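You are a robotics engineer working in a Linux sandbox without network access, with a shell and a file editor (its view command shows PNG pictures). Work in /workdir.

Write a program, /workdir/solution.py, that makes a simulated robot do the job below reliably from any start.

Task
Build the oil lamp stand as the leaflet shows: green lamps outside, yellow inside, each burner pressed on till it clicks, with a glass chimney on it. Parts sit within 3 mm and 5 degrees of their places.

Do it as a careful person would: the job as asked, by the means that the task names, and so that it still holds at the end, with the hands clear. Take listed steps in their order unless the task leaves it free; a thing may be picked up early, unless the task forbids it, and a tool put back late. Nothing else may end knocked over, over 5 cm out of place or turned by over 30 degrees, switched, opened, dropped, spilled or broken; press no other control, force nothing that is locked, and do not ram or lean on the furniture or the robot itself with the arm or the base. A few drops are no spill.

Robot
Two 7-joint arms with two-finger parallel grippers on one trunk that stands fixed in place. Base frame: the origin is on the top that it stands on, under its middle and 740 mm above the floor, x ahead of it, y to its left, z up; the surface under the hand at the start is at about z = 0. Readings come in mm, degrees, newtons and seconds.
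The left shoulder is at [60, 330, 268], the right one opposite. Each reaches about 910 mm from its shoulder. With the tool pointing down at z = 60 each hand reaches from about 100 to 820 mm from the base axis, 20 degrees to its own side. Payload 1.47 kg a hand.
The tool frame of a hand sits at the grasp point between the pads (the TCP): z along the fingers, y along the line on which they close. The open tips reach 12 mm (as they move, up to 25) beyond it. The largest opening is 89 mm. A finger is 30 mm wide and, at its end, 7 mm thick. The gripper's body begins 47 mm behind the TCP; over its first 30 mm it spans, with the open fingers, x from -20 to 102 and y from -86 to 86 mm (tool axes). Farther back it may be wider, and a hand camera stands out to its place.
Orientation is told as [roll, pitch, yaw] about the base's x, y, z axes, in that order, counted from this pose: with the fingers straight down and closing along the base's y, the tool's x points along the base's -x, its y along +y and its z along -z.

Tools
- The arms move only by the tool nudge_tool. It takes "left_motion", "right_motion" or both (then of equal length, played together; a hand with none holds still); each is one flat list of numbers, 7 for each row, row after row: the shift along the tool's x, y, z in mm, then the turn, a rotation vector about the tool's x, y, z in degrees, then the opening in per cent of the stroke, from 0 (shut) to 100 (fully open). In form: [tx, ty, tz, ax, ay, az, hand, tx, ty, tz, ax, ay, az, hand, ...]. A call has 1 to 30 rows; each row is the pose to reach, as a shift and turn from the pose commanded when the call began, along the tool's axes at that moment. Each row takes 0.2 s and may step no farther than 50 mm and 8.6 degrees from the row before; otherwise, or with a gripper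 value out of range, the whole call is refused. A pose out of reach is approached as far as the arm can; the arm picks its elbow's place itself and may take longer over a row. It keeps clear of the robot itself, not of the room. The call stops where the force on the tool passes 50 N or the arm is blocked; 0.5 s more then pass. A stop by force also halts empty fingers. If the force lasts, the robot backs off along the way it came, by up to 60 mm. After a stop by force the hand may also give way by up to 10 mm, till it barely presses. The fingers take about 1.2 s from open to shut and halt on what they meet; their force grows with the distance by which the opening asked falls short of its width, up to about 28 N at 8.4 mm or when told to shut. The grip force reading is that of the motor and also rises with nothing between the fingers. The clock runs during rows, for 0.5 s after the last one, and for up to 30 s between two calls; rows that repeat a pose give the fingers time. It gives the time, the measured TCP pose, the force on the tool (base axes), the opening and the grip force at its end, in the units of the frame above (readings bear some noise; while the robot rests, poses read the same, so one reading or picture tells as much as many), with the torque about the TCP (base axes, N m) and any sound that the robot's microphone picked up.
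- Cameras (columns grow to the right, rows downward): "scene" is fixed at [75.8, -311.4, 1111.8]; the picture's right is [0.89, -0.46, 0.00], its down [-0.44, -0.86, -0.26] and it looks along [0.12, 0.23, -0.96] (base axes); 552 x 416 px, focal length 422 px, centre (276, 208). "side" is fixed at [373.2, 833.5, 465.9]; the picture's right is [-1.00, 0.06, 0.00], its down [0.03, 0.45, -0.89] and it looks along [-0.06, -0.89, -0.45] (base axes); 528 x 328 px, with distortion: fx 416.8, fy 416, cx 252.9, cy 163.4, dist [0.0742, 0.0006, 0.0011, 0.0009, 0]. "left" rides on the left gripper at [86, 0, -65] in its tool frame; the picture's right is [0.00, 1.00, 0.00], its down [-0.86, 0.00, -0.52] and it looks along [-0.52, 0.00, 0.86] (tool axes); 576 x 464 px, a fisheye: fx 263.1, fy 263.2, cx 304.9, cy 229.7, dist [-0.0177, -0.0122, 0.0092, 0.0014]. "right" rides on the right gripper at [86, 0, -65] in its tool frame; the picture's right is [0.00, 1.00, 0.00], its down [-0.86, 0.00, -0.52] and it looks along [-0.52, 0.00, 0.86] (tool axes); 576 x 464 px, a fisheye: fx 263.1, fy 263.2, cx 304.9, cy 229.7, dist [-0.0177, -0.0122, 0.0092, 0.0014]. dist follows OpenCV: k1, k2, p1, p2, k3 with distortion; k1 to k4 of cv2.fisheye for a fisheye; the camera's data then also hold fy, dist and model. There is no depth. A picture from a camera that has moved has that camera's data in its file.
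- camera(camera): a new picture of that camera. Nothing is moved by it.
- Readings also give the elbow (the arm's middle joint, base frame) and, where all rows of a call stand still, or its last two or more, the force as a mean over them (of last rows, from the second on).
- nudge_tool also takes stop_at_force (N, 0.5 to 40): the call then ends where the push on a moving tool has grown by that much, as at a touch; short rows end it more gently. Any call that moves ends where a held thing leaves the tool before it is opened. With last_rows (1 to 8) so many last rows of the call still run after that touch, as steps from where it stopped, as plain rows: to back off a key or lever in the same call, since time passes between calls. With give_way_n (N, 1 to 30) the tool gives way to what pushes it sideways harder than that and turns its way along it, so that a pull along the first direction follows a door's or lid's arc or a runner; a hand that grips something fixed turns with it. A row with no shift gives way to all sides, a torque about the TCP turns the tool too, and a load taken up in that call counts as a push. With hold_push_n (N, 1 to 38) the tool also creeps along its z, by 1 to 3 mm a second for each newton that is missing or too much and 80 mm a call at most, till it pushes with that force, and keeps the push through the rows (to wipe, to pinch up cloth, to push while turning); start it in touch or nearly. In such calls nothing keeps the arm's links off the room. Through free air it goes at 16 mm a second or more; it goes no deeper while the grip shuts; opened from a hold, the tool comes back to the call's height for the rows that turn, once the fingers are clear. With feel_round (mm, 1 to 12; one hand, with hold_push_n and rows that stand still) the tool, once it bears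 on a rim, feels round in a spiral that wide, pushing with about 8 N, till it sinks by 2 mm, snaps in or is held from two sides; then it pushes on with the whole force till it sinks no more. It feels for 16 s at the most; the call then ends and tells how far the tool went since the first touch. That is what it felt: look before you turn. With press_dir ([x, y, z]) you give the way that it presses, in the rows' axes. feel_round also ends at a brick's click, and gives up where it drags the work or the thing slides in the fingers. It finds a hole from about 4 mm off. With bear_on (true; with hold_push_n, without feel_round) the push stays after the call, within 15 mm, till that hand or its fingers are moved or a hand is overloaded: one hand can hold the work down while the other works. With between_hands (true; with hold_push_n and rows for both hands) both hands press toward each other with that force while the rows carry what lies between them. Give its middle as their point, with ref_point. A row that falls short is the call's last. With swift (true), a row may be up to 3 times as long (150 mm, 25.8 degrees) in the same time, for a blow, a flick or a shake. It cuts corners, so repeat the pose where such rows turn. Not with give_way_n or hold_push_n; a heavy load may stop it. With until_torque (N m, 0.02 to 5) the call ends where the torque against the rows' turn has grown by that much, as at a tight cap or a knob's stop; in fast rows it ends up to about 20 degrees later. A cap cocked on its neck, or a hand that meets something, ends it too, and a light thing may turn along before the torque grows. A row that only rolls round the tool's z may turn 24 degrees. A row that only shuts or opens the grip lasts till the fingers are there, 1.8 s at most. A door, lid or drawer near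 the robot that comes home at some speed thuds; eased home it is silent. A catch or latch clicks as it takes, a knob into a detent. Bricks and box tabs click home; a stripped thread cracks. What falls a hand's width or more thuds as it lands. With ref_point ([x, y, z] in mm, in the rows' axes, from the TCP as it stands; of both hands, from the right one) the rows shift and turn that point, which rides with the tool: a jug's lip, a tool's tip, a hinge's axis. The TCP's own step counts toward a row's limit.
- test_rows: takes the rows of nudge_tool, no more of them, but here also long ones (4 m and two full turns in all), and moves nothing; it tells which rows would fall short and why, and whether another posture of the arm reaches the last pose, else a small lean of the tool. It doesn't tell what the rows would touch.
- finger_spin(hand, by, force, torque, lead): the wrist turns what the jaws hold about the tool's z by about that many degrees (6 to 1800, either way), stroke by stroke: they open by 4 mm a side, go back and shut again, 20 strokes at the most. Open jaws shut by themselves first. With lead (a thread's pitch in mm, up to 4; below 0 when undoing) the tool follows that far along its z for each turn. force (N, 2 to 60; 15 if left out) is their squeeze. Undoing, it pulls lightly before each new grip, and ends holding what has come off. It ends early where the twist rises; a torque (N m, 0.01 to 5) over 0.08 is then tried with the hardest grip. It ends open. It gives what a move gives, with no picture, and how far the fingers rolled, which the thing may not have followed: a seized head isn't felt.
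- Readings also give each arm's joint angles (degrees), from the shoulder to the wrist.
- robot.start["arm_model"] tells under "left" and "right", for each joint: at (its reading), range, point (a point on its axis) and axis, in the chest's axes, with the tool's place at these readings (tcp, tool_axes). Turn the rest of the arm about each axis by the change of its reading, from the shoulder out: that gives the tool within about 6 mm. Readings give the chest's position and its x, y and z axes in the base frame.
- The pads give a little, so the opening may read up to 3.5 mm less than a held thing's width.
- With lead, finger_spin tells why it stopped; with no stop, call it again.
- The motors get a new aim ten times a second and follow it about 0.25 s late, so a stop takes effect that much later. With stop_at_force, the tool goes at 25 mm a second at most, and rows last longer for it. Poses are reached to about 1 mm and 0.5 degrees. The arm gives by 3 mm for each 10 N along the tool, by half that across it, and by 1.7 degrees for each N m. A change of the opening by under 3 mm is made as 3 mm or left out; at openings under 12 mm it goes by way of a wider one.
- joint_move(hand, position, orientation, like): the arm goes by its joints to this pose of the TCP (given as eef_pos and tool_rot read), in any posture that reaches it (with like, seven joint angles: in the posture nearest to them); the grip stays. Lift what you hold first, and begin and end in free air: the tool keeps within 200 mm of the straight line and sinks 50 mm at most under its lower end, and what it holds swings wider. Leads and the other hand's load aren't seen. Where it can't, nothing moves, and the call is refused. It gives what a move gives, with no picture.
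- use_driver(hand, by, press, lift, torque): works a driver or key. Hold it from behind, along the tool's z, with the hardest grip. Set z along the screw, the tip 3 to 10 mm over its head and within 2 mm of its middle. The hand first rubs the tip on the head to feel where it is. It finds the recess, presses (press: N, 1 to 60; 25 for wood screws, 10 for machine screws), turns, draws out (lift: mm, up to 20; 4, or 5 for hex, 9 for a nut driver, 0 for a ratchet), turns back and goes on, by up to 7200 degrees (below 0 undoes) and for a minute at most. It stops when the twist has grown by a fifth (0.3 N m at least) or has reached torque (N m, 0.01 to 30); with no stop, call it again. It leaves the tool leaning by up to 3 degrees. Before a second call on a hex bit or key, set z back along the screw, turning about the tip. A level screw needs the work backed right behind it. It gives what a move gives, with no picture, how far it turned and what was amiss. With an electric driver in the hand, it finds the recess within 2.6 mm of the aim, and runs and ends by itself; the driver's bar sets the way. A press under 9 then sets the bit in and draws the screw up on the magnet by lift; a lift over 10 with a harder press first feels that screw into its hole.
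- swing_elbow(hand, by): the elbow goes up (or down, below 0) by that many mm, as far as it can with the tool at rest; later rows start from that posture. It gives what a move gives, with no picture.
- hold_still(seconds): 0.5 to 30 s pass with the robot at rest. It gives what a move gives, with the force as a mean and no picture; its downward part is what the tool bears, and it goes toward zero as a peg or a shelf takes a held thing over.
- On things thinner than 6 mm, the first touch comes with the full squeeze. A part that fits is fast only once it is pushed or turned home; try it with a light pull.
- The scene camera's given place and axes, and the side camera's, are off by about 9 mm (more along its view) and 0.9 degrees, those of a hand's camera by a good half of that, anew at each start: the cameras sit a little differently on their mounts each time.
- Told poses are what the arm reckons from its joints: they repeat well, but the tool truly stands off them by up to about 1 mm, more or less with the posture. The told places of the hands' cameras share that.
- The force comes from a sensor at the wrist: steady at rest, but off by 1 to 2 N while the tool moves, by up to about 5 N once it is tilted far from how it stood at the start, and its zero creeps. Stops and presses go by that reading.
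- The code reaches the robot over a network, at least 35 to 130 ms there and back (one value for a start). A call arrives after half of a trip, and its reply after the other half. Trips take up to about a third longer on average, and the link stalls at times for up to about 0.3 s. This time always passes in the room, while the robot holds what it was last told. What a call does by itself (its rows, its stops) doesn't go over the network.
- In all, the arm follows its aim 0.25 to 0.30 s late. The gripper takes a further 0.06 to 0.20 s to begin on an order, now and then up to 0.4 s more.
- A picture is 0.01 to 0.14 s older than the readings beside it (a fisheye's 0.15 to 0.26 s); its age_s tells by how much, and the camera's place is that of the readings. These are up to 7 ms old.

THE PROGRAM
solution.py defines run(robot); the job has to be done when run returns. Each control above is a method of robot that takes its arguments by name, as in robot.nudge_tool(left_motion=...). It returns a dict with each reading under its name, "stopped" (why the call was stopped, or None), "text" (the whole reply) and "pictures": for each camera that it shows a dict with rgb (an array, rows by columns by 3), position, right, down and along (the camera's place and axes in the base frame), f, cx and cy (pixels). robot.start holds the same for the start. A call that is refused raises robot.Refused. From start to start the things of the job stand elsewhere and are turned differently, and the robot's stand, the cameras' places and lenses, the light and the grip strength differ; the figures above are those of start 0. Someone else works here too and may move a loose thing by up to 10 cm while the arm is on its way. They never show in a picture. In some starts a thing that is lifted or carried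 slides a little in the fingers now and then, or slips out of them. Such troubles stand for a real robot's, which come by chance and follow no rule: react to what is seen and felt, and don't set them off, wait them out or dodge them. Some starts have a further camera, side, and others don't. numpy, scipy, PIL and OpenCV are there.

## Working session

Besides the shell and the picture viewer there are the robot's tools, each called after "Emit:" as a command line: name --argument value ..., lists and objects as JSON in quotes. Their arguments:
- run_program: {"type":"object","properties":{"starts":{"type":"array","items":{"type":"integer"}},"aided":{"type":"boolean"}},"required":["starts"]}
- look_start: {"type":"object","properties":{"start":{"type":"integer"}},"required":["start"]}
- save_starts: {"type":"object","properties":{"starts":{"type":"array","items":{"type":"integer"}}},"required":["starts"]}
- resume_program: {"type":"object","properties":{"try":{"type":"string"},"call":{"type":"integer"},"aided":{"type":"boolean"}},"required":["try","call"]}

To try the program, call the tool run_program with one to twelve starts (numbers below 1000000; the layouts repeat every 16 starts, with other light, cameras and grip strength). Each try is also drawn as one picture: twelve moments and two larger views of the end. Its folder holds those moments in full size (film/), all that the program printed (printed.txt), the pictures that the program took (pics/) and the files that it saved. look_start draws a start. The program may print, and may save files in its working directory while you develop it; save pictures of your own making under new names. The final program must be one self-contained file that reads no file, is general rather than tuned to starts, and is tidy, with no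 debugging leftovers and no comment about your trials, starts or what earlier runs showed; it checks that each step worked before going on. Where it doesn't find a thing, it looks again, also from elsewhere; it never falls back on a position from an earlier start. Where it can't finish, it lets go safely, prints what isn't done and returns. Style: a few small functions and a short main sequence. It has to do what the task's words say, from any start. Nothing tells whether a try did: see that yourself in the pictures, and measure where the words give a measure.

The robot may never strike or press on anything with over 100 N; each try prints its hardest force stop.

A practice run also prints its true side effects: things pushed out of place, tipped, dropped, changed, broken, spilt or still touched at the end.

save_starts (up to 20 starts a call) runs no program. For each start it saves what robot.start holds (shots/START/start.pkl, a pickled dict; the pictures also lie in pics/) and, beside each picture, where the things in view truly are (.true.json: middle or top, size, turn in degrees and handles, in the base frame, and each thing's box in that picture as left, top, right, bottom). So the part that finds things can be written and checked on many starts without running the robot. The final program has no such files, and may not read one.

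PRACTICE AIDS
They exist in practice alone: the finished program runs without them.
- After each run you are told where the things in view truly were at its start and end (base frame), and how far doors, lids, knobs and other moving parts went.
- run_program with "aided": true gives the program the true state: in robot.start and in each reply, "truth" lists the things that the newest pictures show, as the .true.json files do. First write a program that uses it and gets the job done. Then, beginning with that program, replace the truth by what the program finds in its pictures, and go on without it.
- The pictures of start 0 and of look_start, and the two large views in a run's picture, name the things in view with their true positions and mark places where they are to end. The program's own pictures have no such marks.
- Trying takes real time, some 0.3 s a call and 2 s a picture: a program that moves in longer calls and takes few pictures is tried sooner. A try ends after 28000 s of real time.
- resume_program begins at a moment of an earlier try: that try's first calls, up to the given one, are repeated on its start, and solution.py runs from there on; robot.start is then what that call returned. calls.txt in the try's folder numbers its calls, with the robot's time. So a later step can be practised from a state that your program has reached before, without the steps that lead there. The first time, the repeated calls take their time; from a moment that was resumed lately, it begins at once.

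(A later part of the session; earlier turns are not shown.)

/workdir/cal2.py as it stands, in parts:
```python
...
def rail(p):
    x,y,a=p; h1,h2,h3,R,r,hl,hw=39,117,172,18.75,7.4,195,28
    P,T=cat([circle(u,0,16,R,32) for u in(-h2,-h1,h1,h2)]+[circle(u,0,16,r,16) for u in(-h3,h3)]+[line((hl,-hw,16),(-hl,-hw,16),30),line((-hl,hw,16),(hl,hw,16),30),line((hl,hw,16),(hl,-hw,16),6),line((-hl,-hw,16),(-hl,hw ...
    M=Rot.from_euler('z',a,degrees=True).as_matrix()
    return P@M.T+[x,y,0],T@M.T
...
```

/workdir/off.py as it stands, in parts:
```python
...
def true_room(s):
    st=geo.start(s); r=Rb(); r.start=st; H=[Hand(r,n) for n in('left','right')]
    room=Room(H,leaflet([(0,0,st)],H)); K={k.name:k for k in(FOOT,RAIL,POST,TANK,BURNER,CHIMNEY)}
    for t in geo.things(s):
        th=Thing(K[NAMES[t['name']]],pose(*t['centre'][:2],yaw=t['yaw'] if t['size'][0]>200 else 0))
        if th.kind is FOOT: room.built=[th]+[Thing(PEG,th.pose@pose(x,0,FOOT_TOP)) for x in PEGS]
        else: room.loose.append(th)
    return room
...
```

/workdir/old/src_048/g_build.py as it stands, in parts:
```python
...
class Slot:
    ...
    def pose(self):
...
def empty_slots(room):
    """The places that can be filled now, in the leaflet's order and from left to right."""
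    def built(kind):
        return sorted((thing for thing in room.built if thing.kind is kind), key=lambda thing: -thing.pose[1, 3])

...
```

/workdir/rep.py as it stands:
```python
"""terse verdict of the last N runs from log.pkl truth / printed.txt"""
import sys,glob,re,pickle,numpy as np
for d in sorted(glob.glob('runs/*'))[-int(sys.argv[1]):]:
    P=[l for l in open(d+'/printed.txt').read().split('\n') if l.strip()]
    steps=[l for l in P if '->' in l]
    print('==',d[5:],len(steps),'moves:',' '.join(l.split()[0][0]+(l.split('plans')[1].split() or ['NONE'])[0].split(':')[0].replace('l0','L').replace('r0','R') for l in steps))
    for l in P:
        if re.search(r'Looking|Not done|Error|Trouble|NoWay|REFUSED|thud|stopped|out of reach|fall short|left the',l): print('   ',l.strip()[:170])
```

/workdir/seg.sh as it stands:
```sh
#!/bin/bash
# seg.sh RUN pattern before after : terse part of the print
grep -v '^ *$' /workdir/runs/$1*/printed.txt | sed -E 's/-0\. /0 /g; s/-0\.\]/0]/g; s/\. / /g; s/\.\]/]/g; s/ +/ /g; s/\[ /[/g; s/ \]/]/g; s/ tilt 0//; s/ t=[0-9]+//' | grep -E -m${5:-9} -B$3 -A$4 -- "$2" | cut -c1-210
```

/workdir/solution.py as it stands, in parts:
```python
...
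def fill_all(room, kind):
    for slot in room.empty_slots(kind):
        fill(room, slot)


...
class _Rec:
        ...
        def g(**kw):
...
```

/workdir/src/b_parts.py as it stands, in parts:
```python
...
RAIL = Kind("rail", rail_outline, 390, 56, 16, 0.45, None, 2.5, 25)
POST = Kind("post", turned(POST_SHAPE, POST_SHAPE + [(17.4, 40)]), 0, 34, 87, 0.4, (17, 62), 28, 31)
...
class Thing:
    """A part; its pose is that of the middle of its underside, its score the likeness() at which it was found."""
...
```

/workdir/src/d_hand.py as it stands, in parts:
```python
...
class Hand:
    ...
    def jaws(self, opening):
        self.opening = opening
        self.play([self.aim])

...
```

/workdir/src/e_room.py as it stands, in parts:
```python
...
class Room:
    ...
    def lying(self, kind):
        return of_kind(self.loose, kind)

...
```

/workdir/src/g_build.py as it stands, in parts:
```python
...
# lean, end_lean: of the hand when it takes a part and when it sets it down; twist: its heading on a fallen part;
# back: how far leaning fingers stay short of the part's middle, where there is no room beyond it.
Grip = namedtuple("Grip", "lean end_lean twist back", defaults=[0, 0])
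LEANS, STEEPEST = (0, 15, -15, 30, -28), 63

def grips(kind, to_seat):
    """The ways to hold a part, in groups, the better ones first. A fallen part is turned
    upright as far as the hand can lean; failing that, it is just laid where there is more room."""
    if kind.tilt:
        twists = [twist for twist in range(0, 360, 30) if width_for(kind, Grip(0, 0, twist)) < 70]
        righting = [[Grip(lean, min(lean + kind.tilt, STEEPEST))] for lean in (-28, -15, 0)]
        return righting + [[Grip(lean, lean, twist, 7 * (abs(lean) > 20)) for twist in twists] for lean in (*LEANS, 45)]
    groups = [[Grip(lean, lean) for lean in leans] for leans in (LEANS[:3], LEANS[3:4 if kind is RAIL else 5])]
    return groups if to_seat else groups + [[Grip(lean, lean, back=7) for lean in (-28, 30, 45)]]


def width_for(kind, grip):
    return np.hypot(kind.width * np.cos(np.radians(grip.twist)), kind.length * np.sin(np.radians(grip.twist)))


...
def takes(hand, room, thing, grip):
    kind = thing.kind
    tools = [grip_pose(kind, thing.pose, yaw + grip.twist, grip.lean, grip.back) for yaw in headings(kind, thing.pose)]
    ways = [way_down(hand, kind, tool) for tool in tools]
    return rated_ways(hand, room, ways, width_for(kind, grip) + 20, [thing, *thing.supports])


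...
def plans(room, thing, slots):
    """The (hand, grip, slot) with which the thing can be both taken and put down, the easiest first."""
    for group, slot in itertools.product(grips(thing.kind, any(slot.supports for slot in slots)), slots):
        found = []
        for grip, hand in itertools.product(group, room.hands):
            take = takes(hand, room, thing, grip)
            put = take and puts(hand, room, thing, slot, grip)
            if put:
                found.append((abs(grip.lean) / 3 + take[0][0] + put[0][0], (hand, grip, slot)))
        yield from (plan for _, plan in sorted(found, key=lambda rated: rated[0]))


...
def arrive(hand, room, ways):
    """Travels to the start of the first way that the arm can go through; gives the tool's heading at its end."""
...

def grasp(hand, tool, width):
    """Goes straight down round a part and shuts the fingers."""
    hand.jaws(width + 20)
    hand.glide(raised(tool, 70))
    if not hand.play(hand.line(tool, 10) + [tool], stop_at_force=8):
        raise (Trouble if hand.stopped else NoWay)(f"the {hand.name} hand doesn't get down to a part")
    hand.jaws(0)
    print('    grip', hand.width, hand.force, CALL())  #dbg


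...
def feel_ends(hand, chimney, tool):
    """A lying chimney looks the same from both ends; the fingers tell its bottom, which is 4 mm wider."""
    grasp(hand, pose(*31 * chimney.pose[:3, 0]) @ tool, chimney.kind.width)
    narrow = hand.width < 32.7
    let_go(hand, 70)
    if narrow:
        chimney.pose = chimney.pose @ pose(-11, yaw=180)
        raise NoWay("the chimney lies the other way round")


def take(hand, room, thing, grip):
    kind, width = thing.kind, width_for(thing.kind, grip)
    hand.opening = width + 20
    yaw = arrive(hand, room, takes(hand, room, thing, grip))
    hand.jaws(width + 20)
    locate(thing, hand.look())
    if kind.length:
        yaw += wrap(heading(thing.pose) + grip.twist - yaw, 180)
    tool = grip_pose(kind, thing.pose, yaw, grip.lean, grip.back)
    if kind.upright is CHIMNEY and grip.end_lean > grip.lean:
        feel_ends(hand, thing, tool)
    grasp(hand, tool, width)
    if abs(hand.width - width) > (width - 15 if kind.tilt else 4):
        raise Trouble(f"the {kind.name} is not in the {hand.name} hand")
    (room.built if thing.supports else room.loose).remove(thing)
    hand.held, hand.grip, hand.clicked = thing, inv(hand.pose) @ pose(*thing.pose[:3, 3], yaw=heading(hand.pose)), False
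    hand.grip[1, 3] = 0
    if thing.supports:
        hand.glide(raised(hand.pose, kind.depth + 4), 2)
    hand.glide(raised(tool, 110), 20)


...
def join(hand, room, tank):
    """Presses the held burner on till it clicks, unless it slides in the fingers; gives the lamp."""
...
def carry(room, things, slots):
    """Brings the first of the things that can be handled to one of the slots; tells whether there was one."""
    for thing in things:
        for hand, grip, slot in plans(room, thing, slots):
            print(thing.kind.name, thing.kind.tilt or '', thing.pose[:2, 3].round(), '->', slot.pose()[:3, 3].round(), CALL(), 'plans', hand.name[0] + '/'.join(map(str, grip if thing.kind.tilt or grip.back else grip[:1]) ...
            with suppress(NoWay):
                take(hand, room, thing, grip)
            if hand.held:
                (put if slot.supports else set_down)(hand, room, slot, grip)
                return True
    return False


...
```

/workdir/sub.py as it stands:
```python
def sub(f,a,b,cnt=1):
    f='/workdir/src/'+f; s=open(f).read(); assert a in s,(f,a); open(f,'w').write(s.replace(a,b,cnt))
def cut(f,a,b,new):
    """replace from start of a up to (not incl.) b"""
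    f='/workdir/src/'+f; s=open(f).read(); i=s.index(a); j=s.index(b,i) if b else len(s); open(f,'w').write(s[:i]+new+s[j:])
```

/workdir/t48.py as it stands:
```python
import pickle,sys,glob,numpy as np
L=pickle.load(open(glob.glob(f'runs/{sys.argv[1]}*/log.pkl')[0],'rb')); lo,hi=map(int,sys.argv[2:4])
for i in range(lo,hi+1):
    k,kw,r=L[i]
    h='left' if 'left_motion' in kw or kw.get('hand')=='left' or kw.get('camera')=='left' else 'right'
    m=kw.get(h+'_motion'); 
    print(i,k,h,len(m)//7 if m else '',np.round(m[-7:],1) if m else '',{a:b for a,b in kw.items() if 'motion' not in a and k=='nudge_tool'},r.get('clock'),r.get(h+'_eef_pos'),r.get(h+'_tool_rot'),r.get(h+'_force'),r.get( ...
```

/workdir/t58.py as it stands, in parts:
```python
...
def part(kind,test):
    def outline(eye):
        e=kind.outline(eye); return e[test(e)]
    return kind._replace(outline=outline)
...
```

```bash
cd /workdir && python3 t48.py 068_start125 366 380 | cut -c1-220; ./seg.sh 068_start125 "\[375\]" 8 8 | cut -c1-220
```

```text
366 nudge_tool right 2 [-0.1 -0.2  1.1 -0.   0.  -0.  37.2] {} 558.9 [248.7, -1.1, 95.7] [0.1, 0.1, -45.0] [0.0, -0.7, 0.4] 33.3 None
367 nudge_tool right 2 [-0.  -0.2  1.1  0.  -0.   0.  37.2] {} 559.9 [248.8, -1.0, 95.6] [0.0, 0.1, -45.1] [-0.2, -0.8, 2.5] 33.3 None
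368 nudge_tool right 2 [-0.2 -0.6  1.4  0.  -0.   0.  37.2] {} 560.9 [248.7, -1.1, 95.5] [0.2, 0.1, -45.1] [0.2, -0.7, 6.2] 33.3 None
369 nudge_tool right 2 [-0.3 -0.7  1.8  0.  -0.   0.  37.2] {} 561.9 [248.7, -1.3, 95.5] [0.3, 0.2, -45.0] [-0.5, -0.1, 7.3] 33.3 None
370 nudge_tool right 2 [-0.1 -0.9  2.3  0.  -0.   0.  37.2] {} 562.9 [248.7, -1.1, 95.3] [0.4, 0.1, -45.1] [-0.2, -1.4, 13.2] 34.0 None
371 nudge_tool right 2 [-0.4 -1.1  2.5  0.  -0.   0.  37.2] {} 564.5 [248.4, -1.4, 94.6] [0.6, 0.0, -44.9] [-1.8, -2.0, 15.8] 35.9 None
372 nudge_tool right 2 [-0.2 -1.   2.5  0.  -0.   0.  37.2] {} 565.5 [248.2, -1.5, 95.6] [0.9, 0.1, -44.9] [-1.9, -2.9, 22.7] 30.3 None
373 nudge_tool right 2 [-0.5 -1.7  2.5  0.  -0.   0.  37.2] {} 566.5 [248.0, -1.8, 95.4] [1.2, 0.1, -44.9] [-1.5, -3.1, 26.1] 30.7 None
374 nudge_tool right 2 [-0.5 -1.1  2.5  0.  -0.   0.  37.2] {} 567.5 [248.5, -1.6, 94.7] [1.1, 0.3, -45.3] [-1.7, -1.5, 28.1] 30.7 None
375 nudge_tool right 2 [-0.1 -0.9  2.5  0.  -0.   0.  37.2] {} 568.4 [248.6, -2.0, 95.0] [0.9, 0.3, -45.3] [-0.8, -2.0, 3.0] 29.2 stopped in row 2 (right hand): the force on the tool passed its limit at 50 N (the reading
376 nudge_tool right 1 [ 0.   0.   0.  -0.  -0.   0.  37.2] {} 569.2 [248.8, -1.9, 94.7] [0.8, 0.2, -45.3] [-0.1, -1.1, 2.6] 33.3 None
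377 nudge_tool right 5 [  0.1   0.2 -12.    0.    0.   -0.   37.2] {} 570.8 [248.4, -1.3, 106.1] [0.9, 0.3, -45.3] [0.0, -0.7, -0.2] 33.3 None
378 nudge_tool right 4 [  0.3   0.9 -60.   -0.    0.    0.   37.2] {} 572.2 [248.7, -1.8, 166.6] [1.1, 0.3, -45.3] [-0.4, -0.6, -0.8] 33.3 None
379 nudge_tool right 6 [   0.9    3.  -173.2    1.    -0.     0.    37.2] {} 575.1 [248.1, -2.4, 340.0] [0.4, 0.2, -45.3] [-0.4, -0.6, -0.9] 33.3 None
380 joint_move right   {} 576.7 [369.2, -217.9, 339.8] [0.1, 0.4, -80.2] [0.0, -0.7, -0.4] 33.3 None
 see burner [1.1 3.3 0] 0.83 [325]
 grip 43.3 [-0.5 0.1 0.2] [329]
 slid 0.0 0.65 [335]
 see tank [-0.9 -0.5 0] 0.73 [335]
 touch [0.3 0.4 -0.1 0 0.1 0.4] [-0.5 0 -0.4] [338]
 press [-0.1 0 -6.6] [0.5 1 18.7] 43.3 False [346]
 see lamp [-0.6 0.3 0] 0.74 [351]
 see lamp [-0.7 -0.4 0] 0.67 [362]
 [375] nudge_tool ['heard: snap', 'stopped in row 2 (right hand): the force on the tool passed its limit at 50 N (the readings are from after the stop); the commanded pose is now the measured one']
 press [-0.2 -0.4 -1.7] [-1.5 -1.1 28.1] 29.2 True [375]
lamp [248 -2] -> [507 157 92] [378] plans l0
 see lamp [0.2 -0.1 0] 0.73 [390]
 grip 47.7 [-0.6 0.2 0.2] [394]
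 slid 0.0 0.51 [400]
 see rail [1 -1 0.2] 0.87 [400]
 touch [0.3 -0.1 -0.1 -0.1 -0.2 0] [-0.5 0.1 0] [403]
 centre [-0.1 0.2]
 see lamp [0.6 0.1 0] 0.72 [407]
```

```bash
cd /workdir && cp -r src old/src_068 && python3 - <<'E'
from sub import *
sub('g_build.py','''# back: how far leaning fingers stay short of the part's middle, where there is no room beyond it.
Grip = namedtuple("Grip", "lean end_lean twist back", defaults=[0, 0])''','''# back: how far leaning fingers stay short of the part's middle, where there is no room beyond it;
# spare: by how much the fingers open wider than the part.
Grip = namedtuple("Grip", "lean end_lean twist back spare", defaults=[0, 0, 20])''')
sub('g_build.py','width_for(kind, grip) + 20, [thing','width_for(kind, grip) + grip.spare, [thing')
sub('g_build.py','''    for group, slot in itertools.product(grips(thing.kind, any(slot.supports for slot in slots)), slots):
''','''    groups = grips(thing.kind, any(slot.supports for slot in slots))
    groups += [[grip._replace(spare=7) for grip in group] for group in groups]
    for group, slot in itertools.product(groups, slots):
''')
sub('g_build.py','''def grasp(hand, tool, width):
    """Goes straight down round a part and shuts the fingers."""
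    hand.jaws(width + 20)
''','''def grasp(hand, tool, opening):
    """Goes straight down round a part and shuts the fingers."""
    hand.jaws(opening)
''')
sub('g_build.py','@ tool, chimney.kind.width)','@ tool, hand.opening)')
sub('g_build.py','''    hand.opening = width + 20
    yaw = arrive(hand, room, takes(hand, room, thing, grip))
    hand.jaws(width + 20)
''','''    hand.opening = opening = width + grip.spare
    yaw = arrive(hand, room, takes(hand, room, thing, grip))
    hand.jaws(opening)
''')
sub('g_build.py','    grasp(hand, tool, width)\n','    grasp(hand, tool, opening)\n')
sub('g_build.py','if thing.kind.tilt or grip.back else','if thing.kind.tilt or grip.back or grip.spare < 20 else')
E
cat > t65.py <<'E'
from off import *
rng=np.random.default_rng(1)
for s in eval(sys.argv[1]):
    room=true_room(s); rail=room.lying(RAIL)[0]; P=rail.pose
    for sl in room.empty_slots(POST):
        room.loose.remove(room.lying(POST)[0]); room.built.append(Thing(POST,sl.pose(),None,sl.supports))
    out=[]
    for k in range(20):
        rail.pose=P@pose(*rng.normal(0,6,2),yaw=rng.normal(0,2)) if k else P
        p=next(plans(room,rail,room.empty_slots(RAIL)),None)
        out.append('FAIL' if p is None else p[0].name[0]+str(p[1].lean)+('b' if p[1].back else '')+('n' if p[1].spare<20 else ''))
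    print(s,' '.join(out),flush=True)
E
python3 t65.py "range(16)"
```

```text
0 r0 r0 r0 r0 r0 r0 r0 r0 r0 r0 r0 r0 r0 r0 r0 r0 r0 r0 r0 r0
1 l0 l0 l0 l0 l0 l0 l0 l0 l0 l0 l0 l0 l0 l0 l0 r0 r0 l0 r0 l0
2 l0 l0 l0 l0 l0 l0 l0 l0 l0 l0 l0 l0 l0 l0 l0 l0 l0 l0 l0 l0
3 r-15 r-15 r-15 r-15 r-15 r-15 r-15 r-15 r30 r-15 r-15 r30 r-15 r-15 r-15 r-15 r-15 r-15 r-15 r-15
4 l0 l0 l0 l0 l0 l0 l0 l0 l0 l0 l0 l0 l0 l0 l0 l0 l0 l0 l0 l0
5 r0 r0 r0 r0 r0 r0 r0 r0 r0 r0 r0 r0 r0 r0 r0 r0 r0 r0 r0 r0
6 r0 r0 r0 r0 r0 r0 r0 r0 r0 r0 r0 r0 r0 r0 r0 r0 r0 r0 r0 r0
7 r0 r0 r0 r0 r0 r0 r0 r0 r0 r0 r0 r0 r0 r0 r0 r0 r0 r0 r0 r0
8 l0 l0 l0 l0 l0 l0 l0 l0 l0 l0 l0 l0 l0 l0 l0 l0 l0 l0 l0 r0
9 r0 r0 l30 r0n l30n r0 r0 r0 r0 l30n r0n r0 r0 r0 r0 r0n l30 r0n r0 r0n
10 l-15 l0 l-15 FAIL l-15 l-15 l-15 l30 l30 l30n l-15 l-15 l-15 l30 l-15 l-15 l-15 l-15 l-15 l30
11 l0 l0 l0 l0 l0 l0 l0 l0 l0 l0 l0 l0 l0 l0 l0 l0 l0 l0 l0 l0
12 r0 r0 r0 r0 r0 r0 r0 r0 r0 r0 r-15 r0 r0 r-15 r0 r0 r0 r0 r0 r0
13 l0 l0 l0 l0 l0 l0 l0 l0 l0 l0 l0 l0 l0 l0 l0 l0 l0 l0 l0 l0
14 r0 r0 r0 r0 r0 r0 r0 r0 r0 r0 r0 r0 r0 r0 r0 r0 r0 r0 r0 r0
15 l0 l0 l0 l0 l0 l0 l0 l0 l0 l0 l0 l0 l0 l0 l0 l0 l0 l0 l0 l0
```

```bash
cd /workdir && grep -H "^rail .*plans" runs/0[4-9]*/printed.txt | sed 's/.*plans//' | sort | uniq -c; grep -H "^rail .*plans [lr]30" runs/*/printed.txt | head; grep -h "plans" runs/05[89]*/printed.txt runs/06[238]*/printed.txt | awk '{print $1, $NF}' | sort | uniq -c | sort -k2,2 -k1,1rn | awk '{printf "%s %s %s; ",$2,$3,$1}'; echo; grep -h "see " runs/06[238]*/printed.txt | head -0; cat mk.sh mkres.py
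```

```text
      2  l-15
      1  l-15:20 l-30:20 l15:20
     17  l0
      2  l0:6 r0:6
      1  l0:6 r0:6 l15:11
      1  l0:6 r0:7
      1  l0:7 r0:8
      1  l0:7 r0:8 l-15:12
      2  r-15
      1  r-15:16 r15:17
      1  r-30:16 r-15:16 r30:16
     19  r0
      1  r0:7 l0:7
      1  r0:8 l0:9
      1  r0:8 l0:9 r15:13
burner l0 51; burner r0 47; burner r-15 6; burner l-15 4; chimney l0 41; chimney r0 31; chimney r-15 10; chimney l-15 9; chimney r-28 3; chimney r15 2; chimney r30 1; lamp l0 86; lamp r0 22; lamp l-28/62/0/0 2; lamp r-28/62/0/0 2; lamp l0/0/30/0 1; lamp r15/15/0/0 1; post l0 27; post r0 24; post l-15 4; post r-15 4; post l15 3; post l-28 2; post l-15/63/0/0 1; post l-28/62/0/0 1; rail l0 14; rail r0 14; rail r-15 2; rail l-15 1; tank l0 136; tank r0 71; tank l-15 14; tank r-15 3; tank r15 3; 
#!/bin/bash
# mk.sh dbg | final
cd /workdir
if [ "$1" = final ]; then cat src/*.py | grep -v '#dbg' > solution.py; else cat src/*.py dbg_log.py > solution.py; fi
python3 -m py_compile solution.py && wc -l solution.py
"""mkres.py RUN LAMPS: solution.py that takes the job up in the middle"""
import sys,glob,re,subprocess
import numpy as np
run,lamps=sys.argv[1],int(sys.argv[2])
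P=open(glob.glob(f'runs/{run}*/printed.txt')[0]).read()
M=[[float(x) for x in m.split()] for m in re.findall(r'mount \[([^\]]*)\]',P)[:2]]
from off import true_room,heading
s=int(re.search(r'start(\d+)',glob.glob(f'runs/{run}*')[0])[1]); R=true_room(s%16)
src=''.join(open(f).read() for f in sorted(glob.glob('src/*.py')))
a=src.index('    pictures = robot.start["pictures"]'); b=src.index('    for attempt in range')
f=R.built[0].pose
src=src[:a]+f'''    room = Room(hands, pose({R.leaflet[0,3]},{R.leaflet[1,3]},yaw={heading(R.leaflet)}))
    for h,m in zip(hands,{M}): h.mount=np.array(m)
    foot=Thing(FOOT,pose({f[0,3]},{f[1,3]},yaw={heading(f)})); room.built=[foot] + [Thing(PEG, foot.pose @ pose(x, 0, FOOT_TOP)) for x in PEGS]
    for kind in (POST,RAIL): room.built+=[Thing(kind,s.pose(),None,s.supports) for s in room.empty_slots(kind)]
    room.stock.update(tank={4-lamps},burner={4-lamps},lamp={lamps})
'''+src[b:]
open('solution.py','w').write(src+open('dbg_log.py').read())
```

```bash
cd /workdir && python3 - <<'E'
from sub import *
sub('g_build.py','''    groups = grips(thing.kind, any(slot.supports for slot in slots))
    groups += [[grip._replace(spare=7) for grip in group] for group in groups]
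    for group, slot in itertools.product(groups, slots):
''','''    for group, slot in itertools.product(grips(thing.kind, any(slot.supports for slot in slots)), slots):
''')
sub('g_build.py','''        return righting + [[Grip(lean, lean, twist, 7 * (abs(lean) > 20)) for twist in twists] for lean in (*LEANS, 45)]
    groups = [[Grip(lean, lean) for lean in leans] for leans in (LEANS[:3], LEANS[3:4 if kind is RAIL else 5])]
    return groups if to_seat else groups + [[Grip(lean, lean, back=7) for lean in (-28, 30, 45)]]
''','''        return righting + [[Grip(lean, lean, twist, 7 * (abs(lean) > 20), spare) for twist in twists]
                           for spare in SPARES for lean in (*LEANS, 45)]
    groups = [(LEANS[:3], 0)] + ([(LEANS[1:3], 25), ([30], 0)] if kind is RAIL else [(LEANS[3:], 0)])
    if not to_seat:
        groups.append(((-28, 30, 45), 7))
    return [[Grip(lean, lean, 0, back, spare) for lean in leans] for leans, back in groups for spare in SPARES]
''')
sub('g_build.py','LEANS, STEEPEST = (0, 15, -15, 30, -28), 63','LEANS, STEEPEST, SPARES = (0, 15, -15, 30, -28), 63, (20, 7)')
E
python3 t65.py "3,9,10"; cat dbg_log.py; cat sub.py
```

```text
3 r-15 r-15 r-15 r-15 r-15 r-15 r-15 r-15 r-15 r-15 r-15 r-15b r-15 r-15 r-15 r-15 r-15 r-15 r-15 r-15
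9 r0 r0 r0n r0 r0n r0n r0n r0 r0 r0 r0n r0n r0n r0n r0 r0 r0n r0 r0 r0
10 l-15 l-15 l-15 l-15 l0 l-15n l-15 l-15 l-15b l-15n l-15 l-15 l-15 l-15 l-15n l-15n l-15 l-15 l0 l-15n


import pickle as _pickle, traceback as _tb
np.set_printoptions(suppress=True,linewidth=200)
_N={'stand foot':'foot','bamboo rail':'rail','bamboo post':'post','lamp tank':'tank','wick burner':'burner','lamp chimney':'chimney'}
class _Rec:
    def __init__(s, robot): s._r=robot; s.start=robot.start; s.Refused=robot.Refused; s.log=[('start',{},robot.start)]; s.n=0; s.last=dict(robot.start)
    def __getattr__(s, k):
        f=getattr(s._r,k)
        def g(**kw):
            try: rep=f(**kw)
            except s.Refused as e: print('   REFUSED',k,str(e)[:200]); raise
            s.n+=1; s.log.append((k,kw,rep)); s.last.update(rep)
            if k=='test_rows':
                if 'fall short' in rep['text']: print('   [%d]'%s.n,rep['text'][:200])
            else:
                extra=[l[:160] for l in rep['text'].split('\n') if not l.startswith(('left_','right_','chest','clock','left j','right j','stops so far','taken','head pan')) and 'as much as was asked' not in l]
                if extra: print('   [%d]'%s.n,k,extra)
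            return rep
        return g
def CALL(): return '[%d t=%.0f]'%(REC.n,REC.last['clock'])
def TRUE(thing):
    T=REC.last.get('truth') or []
    if isinstance(T,dict): T=T.get('things',[])
    c=moved(thing.pose,(0,0,29.5 if thing.kind is FOOT else thing.kind.height/2))
    T=[t for t in T if _N.get(t['name'])==thing.kind.name]
    if not T: return ''
    t=min(T,key=lambda t:np.linalg.norm(c-t['centre'])); return 'err%s tilt %s'%((c-t['centre']).round(1),t.get('tilt'))
_run=run
def run(robot):
    global REC
    REC=r=_Rec(robot)
    try: _run(r)
    except Exception: print(_tb.format_exc()[-700:])
    finally:
        _pickle.dump(r.log,open('log.pkl','wb'))
        for _ in range(30): print(' '*90)
def sub(f,a,b,cnt=1):
    f='/workdir/src/'+f; s=open(f).read(); assert a in s,(f,a); open(f,'w').write(s.replace(a,b,cnt))
def cut(f,a,b,new):
    """replace from start of a up to (not incl.) b"""
    f='/workdir/src/'+f; s=open(f).read(); i=s.index(a); j=s.index(b,i) if b else len(s); open(f,'w').write(s[:i]+new+s[j:])
```

```bash
cd /workdir && ./mk.sh dbg && cat >> solution.py <<'E'

_grips=grips; _build=build
def _mode():
    f=ROOM.built[0].pose[:2,3]
    return min({'none':(399,-63),'narrow':(448,-87),'back':(416,165),'lean':(417,-248),'back2':(354,9)}.items(),key=lambda kv:np.hypot(*(f-kv[1])))[0]
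def grips(kind,to_seat):
    m=_mode(); G=_grips(kind,to_seat)
    if m=='narrow': return [g for g in G if g[0].spare<20]
    if kind is RAIL and m.startswith('back'): return [g for g in G if g[0].back]
    if kind is RAIL and m=='lean': return [g for g in G if g[0].lean==30]
    return G
def build(room):
    global ROOM; ROOM=room; print('MODE',_mode())
    if _mode() in('none','narrow'): return _build(room)
    fill_all(room,POST); fill_all(room,RAIL); raise SystemError
E
python3 -m py_compile solution.py
```

```text
1362 solution.py
```

Emit:
run_program --starts '[121,16,10,19,8]'

```text
start 121: the program ran to its end; ended at 1211 s after 871 calls; force stops 0; side effects: none; picture: runs/069_start121/film.png
truly, at the start (base frame, mm): stand foot middle [399.0, -63.0, 30.0], turned -92.0 degrees; bamboo post middle [532.0, -36.0, 44.0], turned 126.0 degrees; bamboo post middle [509.0, -456.0, 44.0], turned -96.0 degrees; bamboo rail middle [293.0, -68.0, 8.0], turned -88.0 degrees; lamp tank middle [439.0, -359.0, 29.0], turned -25.0 degrees; lamp chimney middle [539.0, -229.0, 28.0], turned -15.0 degrees; lamp tank middle [397.0, 361.0, 29.0], turned -61.0 degrees; lamp chimney middle [496.0, 280.0, 28.0], turned -39.0 degrees; lamp tank middle [186.0, -342.0, 29.0], turned -80.0 degrees; lamp chimney middle [239.0, 204.0, 28.0], turned -79.0 degrees; lamp tank middle [207.0, 27.0, 29.0], turned -118.0 degrees; lamp chimney middle [287.0, -331.0, 28.0], turned 18.0 degrees; wick burner middle [342.0, 450.0, 17.0], turned 16.0 degrees; wick burner middle [84.0, -172.0, 17.0], turned 78.0 degrees; wick burner middle [355.0, 221.0, 17.0], turned 64.0 degrees; wick burner middle [225.0, -566.0, 17.0], turned -77.0 degrees
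truly, at the end (base frame, mm): stand foot middle [399.0, -63.0, 30.0], turned -92.0 degrees; bamboo post middle [404.0, 109.0, 72.0], turned 126.0 degrees; bamboo post middle [392.0, -235.0, 72.0], turned -69.0 degrees; bamboo rail middle [398.0, -63.0, 98.0], turned -92.0 degrees; lamp tank middle [394.0, -180.0, 121.0], turned 11.0 degrees; lamp chimney middle [398.0, -102.0, 181.0], turned 31.0 degrees; lamp tank middle [400.0, -24.0, 121.0], turned -107.0 degrees; lamp chimney middle [402.0, 55.0, 181.0], turned -69.0 degrees; lamp tank middle [397.0, -102.0, 121.0], turned -126.0 degrees; lamp chimney middle [400.0, -24.0, 181.0], turned -79.0 degrees; lamp tank middle [403.0, 55.0, 121.0], turned -79.0 degrees; lamp chimney middle [394.0, -180.0, 181.0], turned 33.0 degrees; wick burner middle [403.0, 55.0, 160.0], turned -31.0 degrees; wick burner middle [397.0, -102.0, 160.0], turned 171.0 degrees; wick burner middle [400.0, -24.0, 160.0], turned 63.0 degrees; wick burner middle [394.0, -180.0, 160.0], turned 89.0 degrees

start 16: the program ran to its end; ended at 1204 s after 851 calls; force stops 0; side effects: none; picture: runs/069_start16/film.png
truly, at the start (base frame, mm): stand foot middle [448.0, -87.0, 30.0], turned -68.0 degrees; bamboo post middle [349.0, 397.0, 44.0], turned 100.0 degrees; bamboo post middle [279.0, -325.0, 44.0], turned -121.0 degrees; bamboo rail middle [277.0, 26.0, 8.0], turned -91.0 degrees; lamp tank middle [151.0, -477.0, 29.0], turned 70.0 degrees; lamp chimney middle [255.0, -426.0, 28.0], turned -115.0 degrees; lamp tank middle [145.0, 249.0, 29.0], turned -102.0 degrees; lamp chimney middle [507.0, 205.0, 28.0], turned 27.0 degrees; lamp tank middle [431.0, -421.0, 29.0], turned 63.0 degrees; lamp chimney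 middle [119.0, 109.0, 28.0], turned -103.0 degrees; lamp tank middle [201.0, 378.0, 29.0], turned -53.0 degrees; lamp chimney middle [155.0, -369.0, 28.0], turned 138.0 degrees; wick burner middle [412.0, 226.0, 17.0], turned -140.0 degrees; wick burner middle [246.0, -217.0, 17.0], turned 60.0 degrees; wick burner middle [314.0, 280.0, 17.0], turned 124.0 degrees; wick burner middle [298.0, -549.0, 17.0], turned 24.0 degrees
truly, at the end (base frame, mm): stand foot middle [448.0, -87.0, 30.0], turned -68.0 degrees; bamboo post middle [385.0, 73.0, 72.0], turned 55.0 degrees; bamboo post middle [512.0, -246.0, 72.0], turned -121.0 degrees; bamboo rail middle [449.0, -87.0, 98.0], turned -68.0 degrees; lamp tank middle [492.0, -195.0, 121.0], turned 84.0 degrees; lamp chimney middle [463.0, -123.0, 181.0], turned -39.0 degrees; lamp tank middle [434.0, -50.0, 121.0], turned -145.0 degrees; lamp chimney middle [405.0, 21.0, 181.0], turned 27.0 degrees; lamp tank middle [462.0, -123.0, 121.0], turned 108.0 degrees; lamp chimney middle [434.0, -50.0, 181.0], turned -179.0 degrees; lamp tank middle [405.0, 22.0, 121.0], turned -128.0 degrees; lamp chimney middle [492.0, -195.0, 181.0], turned 107.0 degrees; wick burner middle [434.0, -50.0, 160.0], turned -154.0 degrees; wick burner middle [462.0, -123.0, 160.0], turned 150.0 degrees; wick burner middle [405.0, 22.0, 160.0], turned 48.0 degrees; wick burner middle [492.0, -195.0, 160.0], turned -83.0 degrees

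start 10: the program ran to its end; ended at 288 s after 188 calls; force stops 0; side effects: none; picture: runs/069_start10/film.png
truly, at the start (base frame, mm): stand foot middle [416.0, 165.0, 30.0], turned -99.0 degrees; bamboo post middle [368.0, 450.0, 44.0], turned 29.0 degrees; bamboo post middle [537.0, 101.0, 44.0], turned 179.0 degrees; bamboo rail middle [266.0, 78.0, 8.0], turned -89.0 degrees; lamp tank middle [178.0, -93.0, 29.0], turned 150.0 degrees; lamp chimney middle [234.0, -234.0, 28.0], turned -74.0 degrees; lamp tank middle [194.0, 295.0, 29.0], turned -85.0 degrees; lamp chimney middle [575.0, 396.0, 28.0], turned -111.0 degrees; lamp tank middle [354.0, -265.0, 29.0], turned -142.0 degrees; lamp chimney middle [478.0, 472.0, 28.0], turned 33.0 degrees; lamp tank middle [193.0, 113.0, 29.0], turned 179.0 degrees; lamp chimney middle [300.0, -385.0, 28.0], turned -169.0 degrees; wick burner middle [202.0, 556.0, 17.0], turned -83.0 degrees; wick burner middle [511.0, -103.0, 17.0], turned -159.0 degrees; wick burner middle [205.0, 411.0, 17.0], turned 101.0 degrees; wick burner middle [370.0, -358.0, 17.0], turned 17.0 degrees
truly, at the end (base frame, mm): stand foot middle [416.0, 165.0, 30.0], turned -99.0 degrees; bamboo post middle [444.0, 335.0, 72.0], turned -1.0 degrees; bamboo post middle [388.0, -4.0, 72.0], turned -135.0 degrees; bamboo rail middle [416.0, 165.0, 98.0], turned -100.0 degrees; lamp tank middle [178.0, -93.0, 29.0], turned 150.0 degrees; lamp chimney middle [234.0, -234.0, 28.0], turned -74.0 degrees; lamp tank middle [194.0, 295.0, 29.0], turned -85.0 degrees; lamp chimney middle [575.0, 396.0, 28.0], turned -111.0 degrees; lamp tank middle [354.0, -265.0, 29.0], turned -142.0 degrees; lamp chimney middle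 [478.0, 472.0, 28.0], turned 33.0 degrees; lamp tank middle [193.0, 113.0, 29.0], turned 179.0 degrees; lamp chimney middle [300.0, -385.0, 28.0], turned -169.0 degrees; wick burner middle [202.0, 556.0, 17.0], turned -83.0 degrees; wick burner middle [511.0, -103.0, 17.0], turned -159.0 degrees; wick burner middle [205.0, 411.0, 17.0], turned 101.0 degrees; wick burner middle [370.0, -358.0, 17.0], turned 17.0 degrees

start 19: the program ran to its end; ended at 309 s after 190 calls; force stops 0; side effects: none; picture: runs/069_start19/film.png
truly, at the start (base frame, mm): stand foot middle [417.0, -248.0, 30.0], turned -91.0 degrees; bamboo post middle [285.0, -110.0, 44.0], turned -117.0 degrees; bamboo post middle [411.0, -617.0, 44.0], turned 17.0 degrees; bamboo rail middle [192.0, -264.0, 8.0], turned -89.0 degrees; lamp tank middle [228.0, -509.0, 29.0], turned -117.0 degrees; lamp chimney middle [115.0, -462.0, 28.0], turned 149.0 degrees; lamp tank middle [413.0, 163.0, 29.0], turned -88.0 degrees; lamp chimney middle [559.0, 54.0, 28.0], turned 123.0 degrees; lamp tank middle [425.0, -523.0, 29.0], turned 102.0 degrees; lamp chimney middle [324.0, 191.0, 28.0], turned -7.0 degrees; lamp tank middle [536.0, -69.0, 29.0], turned -158.0 degrees; lamp chimney middle [155.0, -601.0, 28.0], turned 83.0 degrees; wick burner middle [208.0, 27.0, 17.0], turned -67.0 degrees; wick burner middle [351.0, -506.0, 17.0], turned -121.0 degrees; wick burner middle [185.0, 100.0, 17.0], turned 107.0 degrees; wick burner middle [511.0, -282.0, 17.0], turned 88.0 degrees
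truly, at the end (base frame, mm): stand foot middle [417.0, -248.0, 30.0], turned -91.0 degrees; bamboo post middle [419.0, -75.0, 72.0], turned -132.0 degrees; bamboo post middle [415.0, -420.0, 72.0], turned 31.0 degrees; bamboo rail middle [417.0, -248.0, 98.0], turned 89.0 degrees; lamp tank middle [228.0, -509.0, 29.0], turned -117.0 degrees; lamp chimney middle [115.0, -462.0, 28.0], turned 149.0 degrees; lamp tank middle [413.0, 163.0, 29.0], turned -88.0 degrees; lamp chimney middle [559.0, 54.0, 28.0], turned 123.0 degrees; lamp tank middle [425.0, -523.0, 29.0], turned 102.0 degrees; lamp chimney middle [324.0, 191.0, 28.0], turned -7.0 degrees; lamp tank middle [536.0, -69.0, 29.0], turned -158.0 degrees; lamp chimney middle [155.0, -601.0, 28.0], turned 83.0 degrees; wick burner middle [208.0, 27.0, 17.0], turned -67.0 degrees; wick burner middle [351.0, -506.0, 17.0], turned -121.0 degrees; wick burner middle [185.0, 100.0, 17.0], turned 107.0 degrees; wick burner middle [511.0, -282.0, 17.0], turned 88.0 degrees

start 8: the program ran to its end; ended at 322 s after 200 calls; force stops 0; side effects: none; picture: runs/069_start8/film.png
truly, at the start (base frame, mm): stand foot middle [354.0, 9.0, 30.0], turned -86.0 degrees; bamboo post middle [477.0, 221.0, 44.0], turned 175.0 degrees; bamboo post middle [502.0, -52.0, 44.0], turned 72.0 degrees; bamboo rail middle [201.0, 13.0, 8.0], turned 90.0 degrees; lamp tank middle [282.0, -268.0, 29.0], turned 174.0 degrees; lamp chimney middle [361.0, -271.0, 28.0], turned 149.0 degrees; lamp tank middle [346.0, 511.0, 29.0], turned 86.0 degrees; lamp chimney middle [567.0, 268.0, 28.0], turned 127.0 degrees; lamp tank middle [500.0, -153.0, 29.0], turned 164.0 degrees; lamp chimney middle [155.0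, 263.0, 28.0], turned 83.0 degrees; lamp tank middle [257.0, 297.0, 29.0], turned 61.0 degrees; lamp chimney middle [505.0, -225.0, 28.0], turned 63.0 degrees; wick burner middle [431.0, 368.0, 17.0], turned 63.0 degrees; wick burner middle [313.0, -377.0, 17.0], turned 150.0 degrees; wick burner middle [251.0, 416.0, 17.0], turned -96.0 degrees; wick burner middle [537.0, -374.0, 17.0], turned -101.0 degrees
truly, at the end (base frame, mm): stand foot middle [354.0, 9.0, 30.0], turned -86.0 degrees; bamboo post middle [344.0, 180.0, 72.0], turned 178.0 degrees; bamboo post middle [364.0, -163.0, 72.0], turned 72.0 degrees; bamboo rail middle [354.0, 9.0, 98.0], turned 93.0 degrees; lamp tank middle [282.0, -268.0, 29.0], turned 174.0 degrees; lamp chimney middle [361.0, -271.0, 28.0], turned 149.0 degrees; lamp tank middle [346.0, 511.0, 29.0], turned 86.0 degrees; lamp chimney middle [567.0, 268.0, 28.0], turned 127.0 degrees; lamp tank middle [500.0, -153.0, 29.0], turned 164.0 degrees; lamp chimney middle [155.0, 263.0, 28.0], turned 83.0 degrees; lamp tank middle [257.0, 297.0, 29.0], turned 61.0 degrees; lamp chimney middle [505.0, -225.0, 28.0], turned 63.0 degrees; wick burner middle [431.0, 368.0, 17.0], turned 63.0 degrees; wick burner middle [313.0, -377.0, 17.0], turned 150.0 degrees; wick burner middle [251.0, 416.0, 17.0], turned -96.0 degrees; wick burner middle [537.0, -374.0, 17.0], turned -101.0 degrees
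```

```bash
cd /workdir && for s in 10 19 8; do echo == $s; grep -A9 "^rail" runs/069_start$s/printed.txt | cut -c1-170 | grep -v Traceback; done; echo == 121; grep -B1 -A3 "Looking again" runs/069_start121/printed.txt | cut -c1-170; grep -A7 "^rail" runs/069_start121/printed.txt | cut -c1-150; python3 rep.py 5
```

```text
== 10
rail  [266.  78.] -> [415. 166.  90.] [164 t=253] plans l-15/-15/0/25/20
    see rail [ 0.7  0.8 -0.1] 0.96  [170 t=258]
    grip 56.1 [-0.8  0.3  1.4] [174 t=266]
    slid 0.0 0.78  [180 t=272]
    see post [-1.1  0.2  0. ] 0.55  [180 t=272]
    see post [-1.2 -0.1  0. ] 0.65  [180 t=272]
    touch [ 0.2  0.2 -0.2  0.   0.1  0. ] [ 0.2  0.3 -1.3] [183 t=283]
    centre [0.8 1. ]
    see rail [ 1.   0.2 -0.2] 0.9  [188 t=288]
== 19
rail  [ 192. -264.] -> [ 417. -248.   90.] [166 t=267] plans r30
    see rail [0.2 0.2 0. ] 0.98  [172 t=276]
    grip 56.0 [0.  0.1 0.1] [176 t=284]
    slid 0.0 0.87  [182 t=292]
    see post [-0.2 -0.1  0. ] 0.51  [182 t=292]
    see post [ 0.1  0.2 -0. ] 0.59  [182 t=292]
    touch [-0.3 -0.5 -0.5 -0.1  0.1 -0. ] [-0.1 -0.2 -0.5] [185 t=303]
    centre [-0.5 -0.3]
    see rail [ 0.8 -0.1 -0. ] 0.92  [190 t=309]
== 8
rail  [202.  13.] -> [354.   8.  90.] [169 t=274] plans l15/15/0/25/20
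    see rail [-0.2  0.2 -0. ] 0.97  [180 t=289]
    grip 56.0 [-0.8  1.1  1.1] [184 t=297]
    slid 2.0 0.8  [190 t=304]
    see post [-0.3  0.   0. ] 0.55  [190 t=304]
    see post [ 1.2 -1.   0. ] 0.57  [190 t=304]
    touch [ 0.7 -0.  -3.4  0.1  0.2 -0. ] [-0.3  0.4 -1. ] [193 t=316]
    slid 3.0 0.93  [195 t=317]
    centre [0.3 1.1]
    see rail [ 1.2  0.1 -0.1] 0.96  [200 t=322]
== 121
rail  [292. -69.] -> [398. -62.  90.] [168 t=260] plans r0
    see rail [ 0.1 -0.5 -0.1] 0.98  [174 t=265]
    grip 56.0 [-1.  -0.4  2.7] [178 t=273]
    slid 0.5 0.87  [184 t=280]
    see post [-1.2 -2.2  0. ] 0.53  [184 t=280]
    see post [-0.2  0.6  0. ] 0.52  [184 t=280]
    touch [ 0.5 -0.8 -0.6 -0.1 -0.2  0. ] [ 0.   0.1 -1.6] [187 t=291]
    centre [-1.   0.5]
== 069_start10 3 moves: pL pL rl-15/-15/0/25/20
    fill_all(room,POST); fill_all(room,RAIL); raise SystemError
    SystemError
== 069_start121 23 moves: pL pR rR tL tL tr-15 tR tL bL lL tL bL lL tL br-15 lL tL bR lL cL cL cR cR
    [369] nudge_tool ['stopped in row 4 (left hand): the held thing left the tool; the commanded pose is now the measured one']
    [542] nudge_tool ['stopped in row 2 (right hand): the held thing left the tool; the commanded pose is now the measured one']
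== 069_start16 23 moves: pL/0/0/0/7 pR/0/0/0/7 rR/0/0/0/7 tl-15/-15/0/0/7 tl-15/-15/0/0/7 tR/0/0/0/7 tr15/15/0/0/7 tR/0/0/0/7 bL/0/0/0/7 lR/0/0/0/7 tL/0/0/0/7 bL/0/0/0/7 lL/0/0/0/7 tL/0/0/0/7 bR/0/0/0/7 lL/0/0/0/7 tR/0/0/0/7 bR/0/0/0/7 lR/0/0/0/7 cL/0/0/0/7 cR/0/0/0/7 cR/0/0/0/7 cr-28/-28/0/0/7
    [533] nudge_tool ['stopped in row 6 (right hand): the held thing left the tool; the commanded pose is now the measured one']
    REFUSED joint_move it found no way there; nothing moved
    [682] nudge_tool ['right hand out of reach, approached as far as the arm can: row 11 (row 11: the arm would meet the other arm; short by 11.0 mm and 1.0 degrees)']
    REFUSED joint_move it found no way there; nothing moved
    [683] nudge_tool ['right hand out of reach, approached as far as the arm can: row 1 (row 1: the arm would meet the other arm; short by 3.0 mm and 4.0 degrees)']
    [685] nudge_tool ['right hand out of reach, approached as far as the arm can: row 1 (row 1: the arm would meet the other arm; short by 8.0 mm and 0.0 degrees)']
    [749] nudge_tool ["right hand out of reach, approached as far as the arm can: row 1 (row 1: the arm would meet the robot's body; short by 13.0 mm and 0.0 degrees)"]
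== 069_start19 3 moves: pR pR rr30
    fill_all(room,POST); fill_all(room,RAIL); raise SystemError
    SystemError
== 069_start8 3 moves: pL pR rl15/15/0/25/20
    fill_all(room,POST); fill_all(room,RAIL); raise SystemError
    SystemError
```

```bash
cd /workdir && grep -n -B4 -A16 "\[682\]" runs/069_start16/printed.txt | cut -c1-200; python3 t48.py 069_start16 676 692 | cut -c1-200; grep -n -B4 -A8 "\[749\]" runs/069_start16/printed.txt | cut -c1-200
```

```text
158-    touch [ 0.1  0.1  0.6 -0.1 -0.   0.1] [-0.3 -0.7 -0.8] [672 t=984]
159-    see chimney [-0.8  0.1 -0. ] 0.63  [676 t=988]
160-chimney  [119. 108.] -> [434. -51. 154.] [676 t=988] plans r0/0/0/0/7
161-   REFUSED joint_move it found no way there; nothing moved
162:   [682] nudge_tool ['right hand out of reach, approached as far as the arm can: row 11 (row 11: the arm would meet the other arm; short by 11.0 mm and 1.0 degrees)']
163-   REFUSED joint_move it found no way there; nothing moved
164-   [683] nudge_tool ['right hand out of reach, approached as far as the arm can: row 1 (row 1: the arm would meet the other arm; short by 3.0 mm and 4.0 degrees)']
165-   [685] nudge_tool ['right hand out of reach, approached as far as the arm can: row 1 (row 1: the arm would meet the other arm; short by 8.0 mm and 0.0 degrees)']
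166-    see chimney [-0.3  0.  -0. ] 0.7  [691 t=1010]
167-    grip 39.7 [ 1.  -0.1 -1.4] [695 t=1018]
168-    slid -0.5 0.44  [701 t=1024]
169-    see lamp [ 1.1 -0.1  0. ] 0.72  [701 t=1024]
170-    line -0.4 0.8 [1. 0.]
171-    touch [-0.1 -0.1  0.4 -0.1  0.1 -0.1] [ 0.7 -0.4 -1.5] [707 t=1032]
172-    see chimney [-0.4  0.1 -0. ] 0.7  [711 t=1036]
173-chimney  [ 255. -426.] -> [ 463. -124.  154.] [711 t=1036] plans r0/0/0/0/7
174-    see chimney [-0.1 -0.1 -0. ] 0.62  [718 t=1044]
175-    grip 38.8 [ 0.4 -0.5 -0.7] [722 t=1051]
176-    slid -0.5 0.39  [728 t=1058]
177-    see lamp [1.1 0.1 0. ] 0.74  [728 t=1058]
178-    line -0.3 0.81 [ 0.7 -0. ]
676 camera left   {} None None None None None None
677 nudge_tool left 3 [ -0.   -0.  -48.4  -0.   -0.    0.   56.6] {} 990.8 [405.2, 20.7, 340.4] [0.0, 0.0, 90.2] [-0.4, -0.6, -0.8] 49.9 None
678 joint_move left   {} 992.4 [401.7, 385.6, 340.4] [0.1, 0.3, 119.9] [-0.5, -0.7, -0.4] 49.9 None
679 joint_move left   {} 994.2 [174.7, 529.0, 339.8] [0.1, 0.0, 150.1] [-0.4, -0.6, -0.5] 49.9 None
680 joint_move right   {} 995.8 [354.0, -394.4, 339.8] [-0.2, -0.2, -110.1] [1.1, -0.5, -1.3] 57.7 None
681 joint_move right   {} 998.3 [365.0, -118.2, 340.1] [0.0, 0.1, -70.1] [0.8, -0.5, -1.5] 57.7 None
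682 nudge_tool right 12 [ 2.965e+02 -1.540e+02  5.000e-01  0.000e+00 -1.000e-01 -4.010e+01
  5.350e+01] {} 1001.1 [129.4, 103.9, 340.1] [-0.2, -0.3, -31.1] [0.9, -0.3, -1.5] 47.7 None
683 nudge_tool right 4 [ 10.9  -1.6  -0.1  -0.2   0.3 -16.1  53.5] {} 1002.8 [128.5, 104.6, 339.5] [0.0, -0.1, -30.2] [0.7, -0.3, -1.4] 47.7 None
684 joint_move right   {} 1004.0 [119.3, 108.1, 339.3] [0.0, -0.1, -44.7] [0.8, -0.5, -1.5] 47.7 None
685 nudge_tool right 7 [ 4.000e-01 -0.000e+00  1.932e+02  0.000e+00  1.000e-01  3.000e-01
  5.350e+01] {} 1004.8 [119.3, 108.7, 315.4] [0.0, -0.1, -45.2] [1.1, -0.3, -1.4] 47.7 None
686 joint_move right   {} 1006.5 [119.6, 108.4, 315.0] [0.0, -0.1, 0.2] [0.8, -0.8, -1.3] 47.7 None
687 nudge_tool right 6 [ 7.000e-01 -2.000e-01  1.689e+02  0.000e+00  1.000e-01  2.000e-01
  5.350e+01] {} 1008.3 [118.5, 107.4, 146.6] [0.0, -0.1, 0.1] [0.9, -0.5, -1.2] 47.7 None
688 test_rows right 4 [ -0.3   0.4 110.3   0.    0.    0.   53.5] {} None None None None None None
689 nudge_tool right 1 [-0.   0.   0.  -0.  -0.  -0.  53.5] {} 1009.1 [118.6, 107.6, 146.9] [0.0, -0.1, 0.1] [0.8, -0.8, -1.5] 47.7 None
690 hold_still right   {} 1010.2 [118.6, 107.5, 146.9] [0.0, -0.1, 0.1] [0.8, -0.5, -1.5] 47.7 None
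691 camera right   {} None None None None None None
692 nudge_tool right 1 [-0.   0.   0.  -0.  -0.  -0.  53.5] {} 1011.1 [118.6, 107.5, 146.9] [0.0, -0.1, 0.1] [1.0, -0.5, -1.6] 47.7 None
180-    see chimney [-0.3  0.7 -0. ] 0.72  [738 t=1070]
181-chimney  [ 155. -369.] -> [ 492. -195.  154.] [738 t=1070] plans r-28/-28/0/0/7
182-    see chimney [-0.4 -0.3 -0. ] 0.46  [744 t=1076]
183-    grip 40.3 [-0.3 -0.5 -0.2] [748 t=1084]
184:   [749] nudge_tool ["right hand out of reach, approached as far as the arm can: row 1 (row 1: the arm would meet the robot's body; short by 13.0 mm and 0.0 degrees)"]
185-    slid -0.5 0.55  [754 t=1090]
186-    see lamp [-0.1  0.5  0. ] 0.76  [754 t=1090]
187-    line 0.5 0.56 [-0.8 -0.2]
188-    touch [ 0.1 -0.1  0.1 -0.3 -0.   0.1] [-0.1 -0.6 -1.2] [760 t=1098]
189-    see chimney [-1.7  0.2  0. ] 0.58  [764 t=1102]
190-  kept 0  leaflet [-0. -0.  0. -0. -0.  0.] 0.69  foot [448.6 -87. ] 111.8 0.27 
191-  agree 4.51 4.50 [-0.  -0.2  0.   0.   0.  -0.1]
192-+ch 0.43 +ch 0.55 +ch 0.56 +ch 0.50 
```

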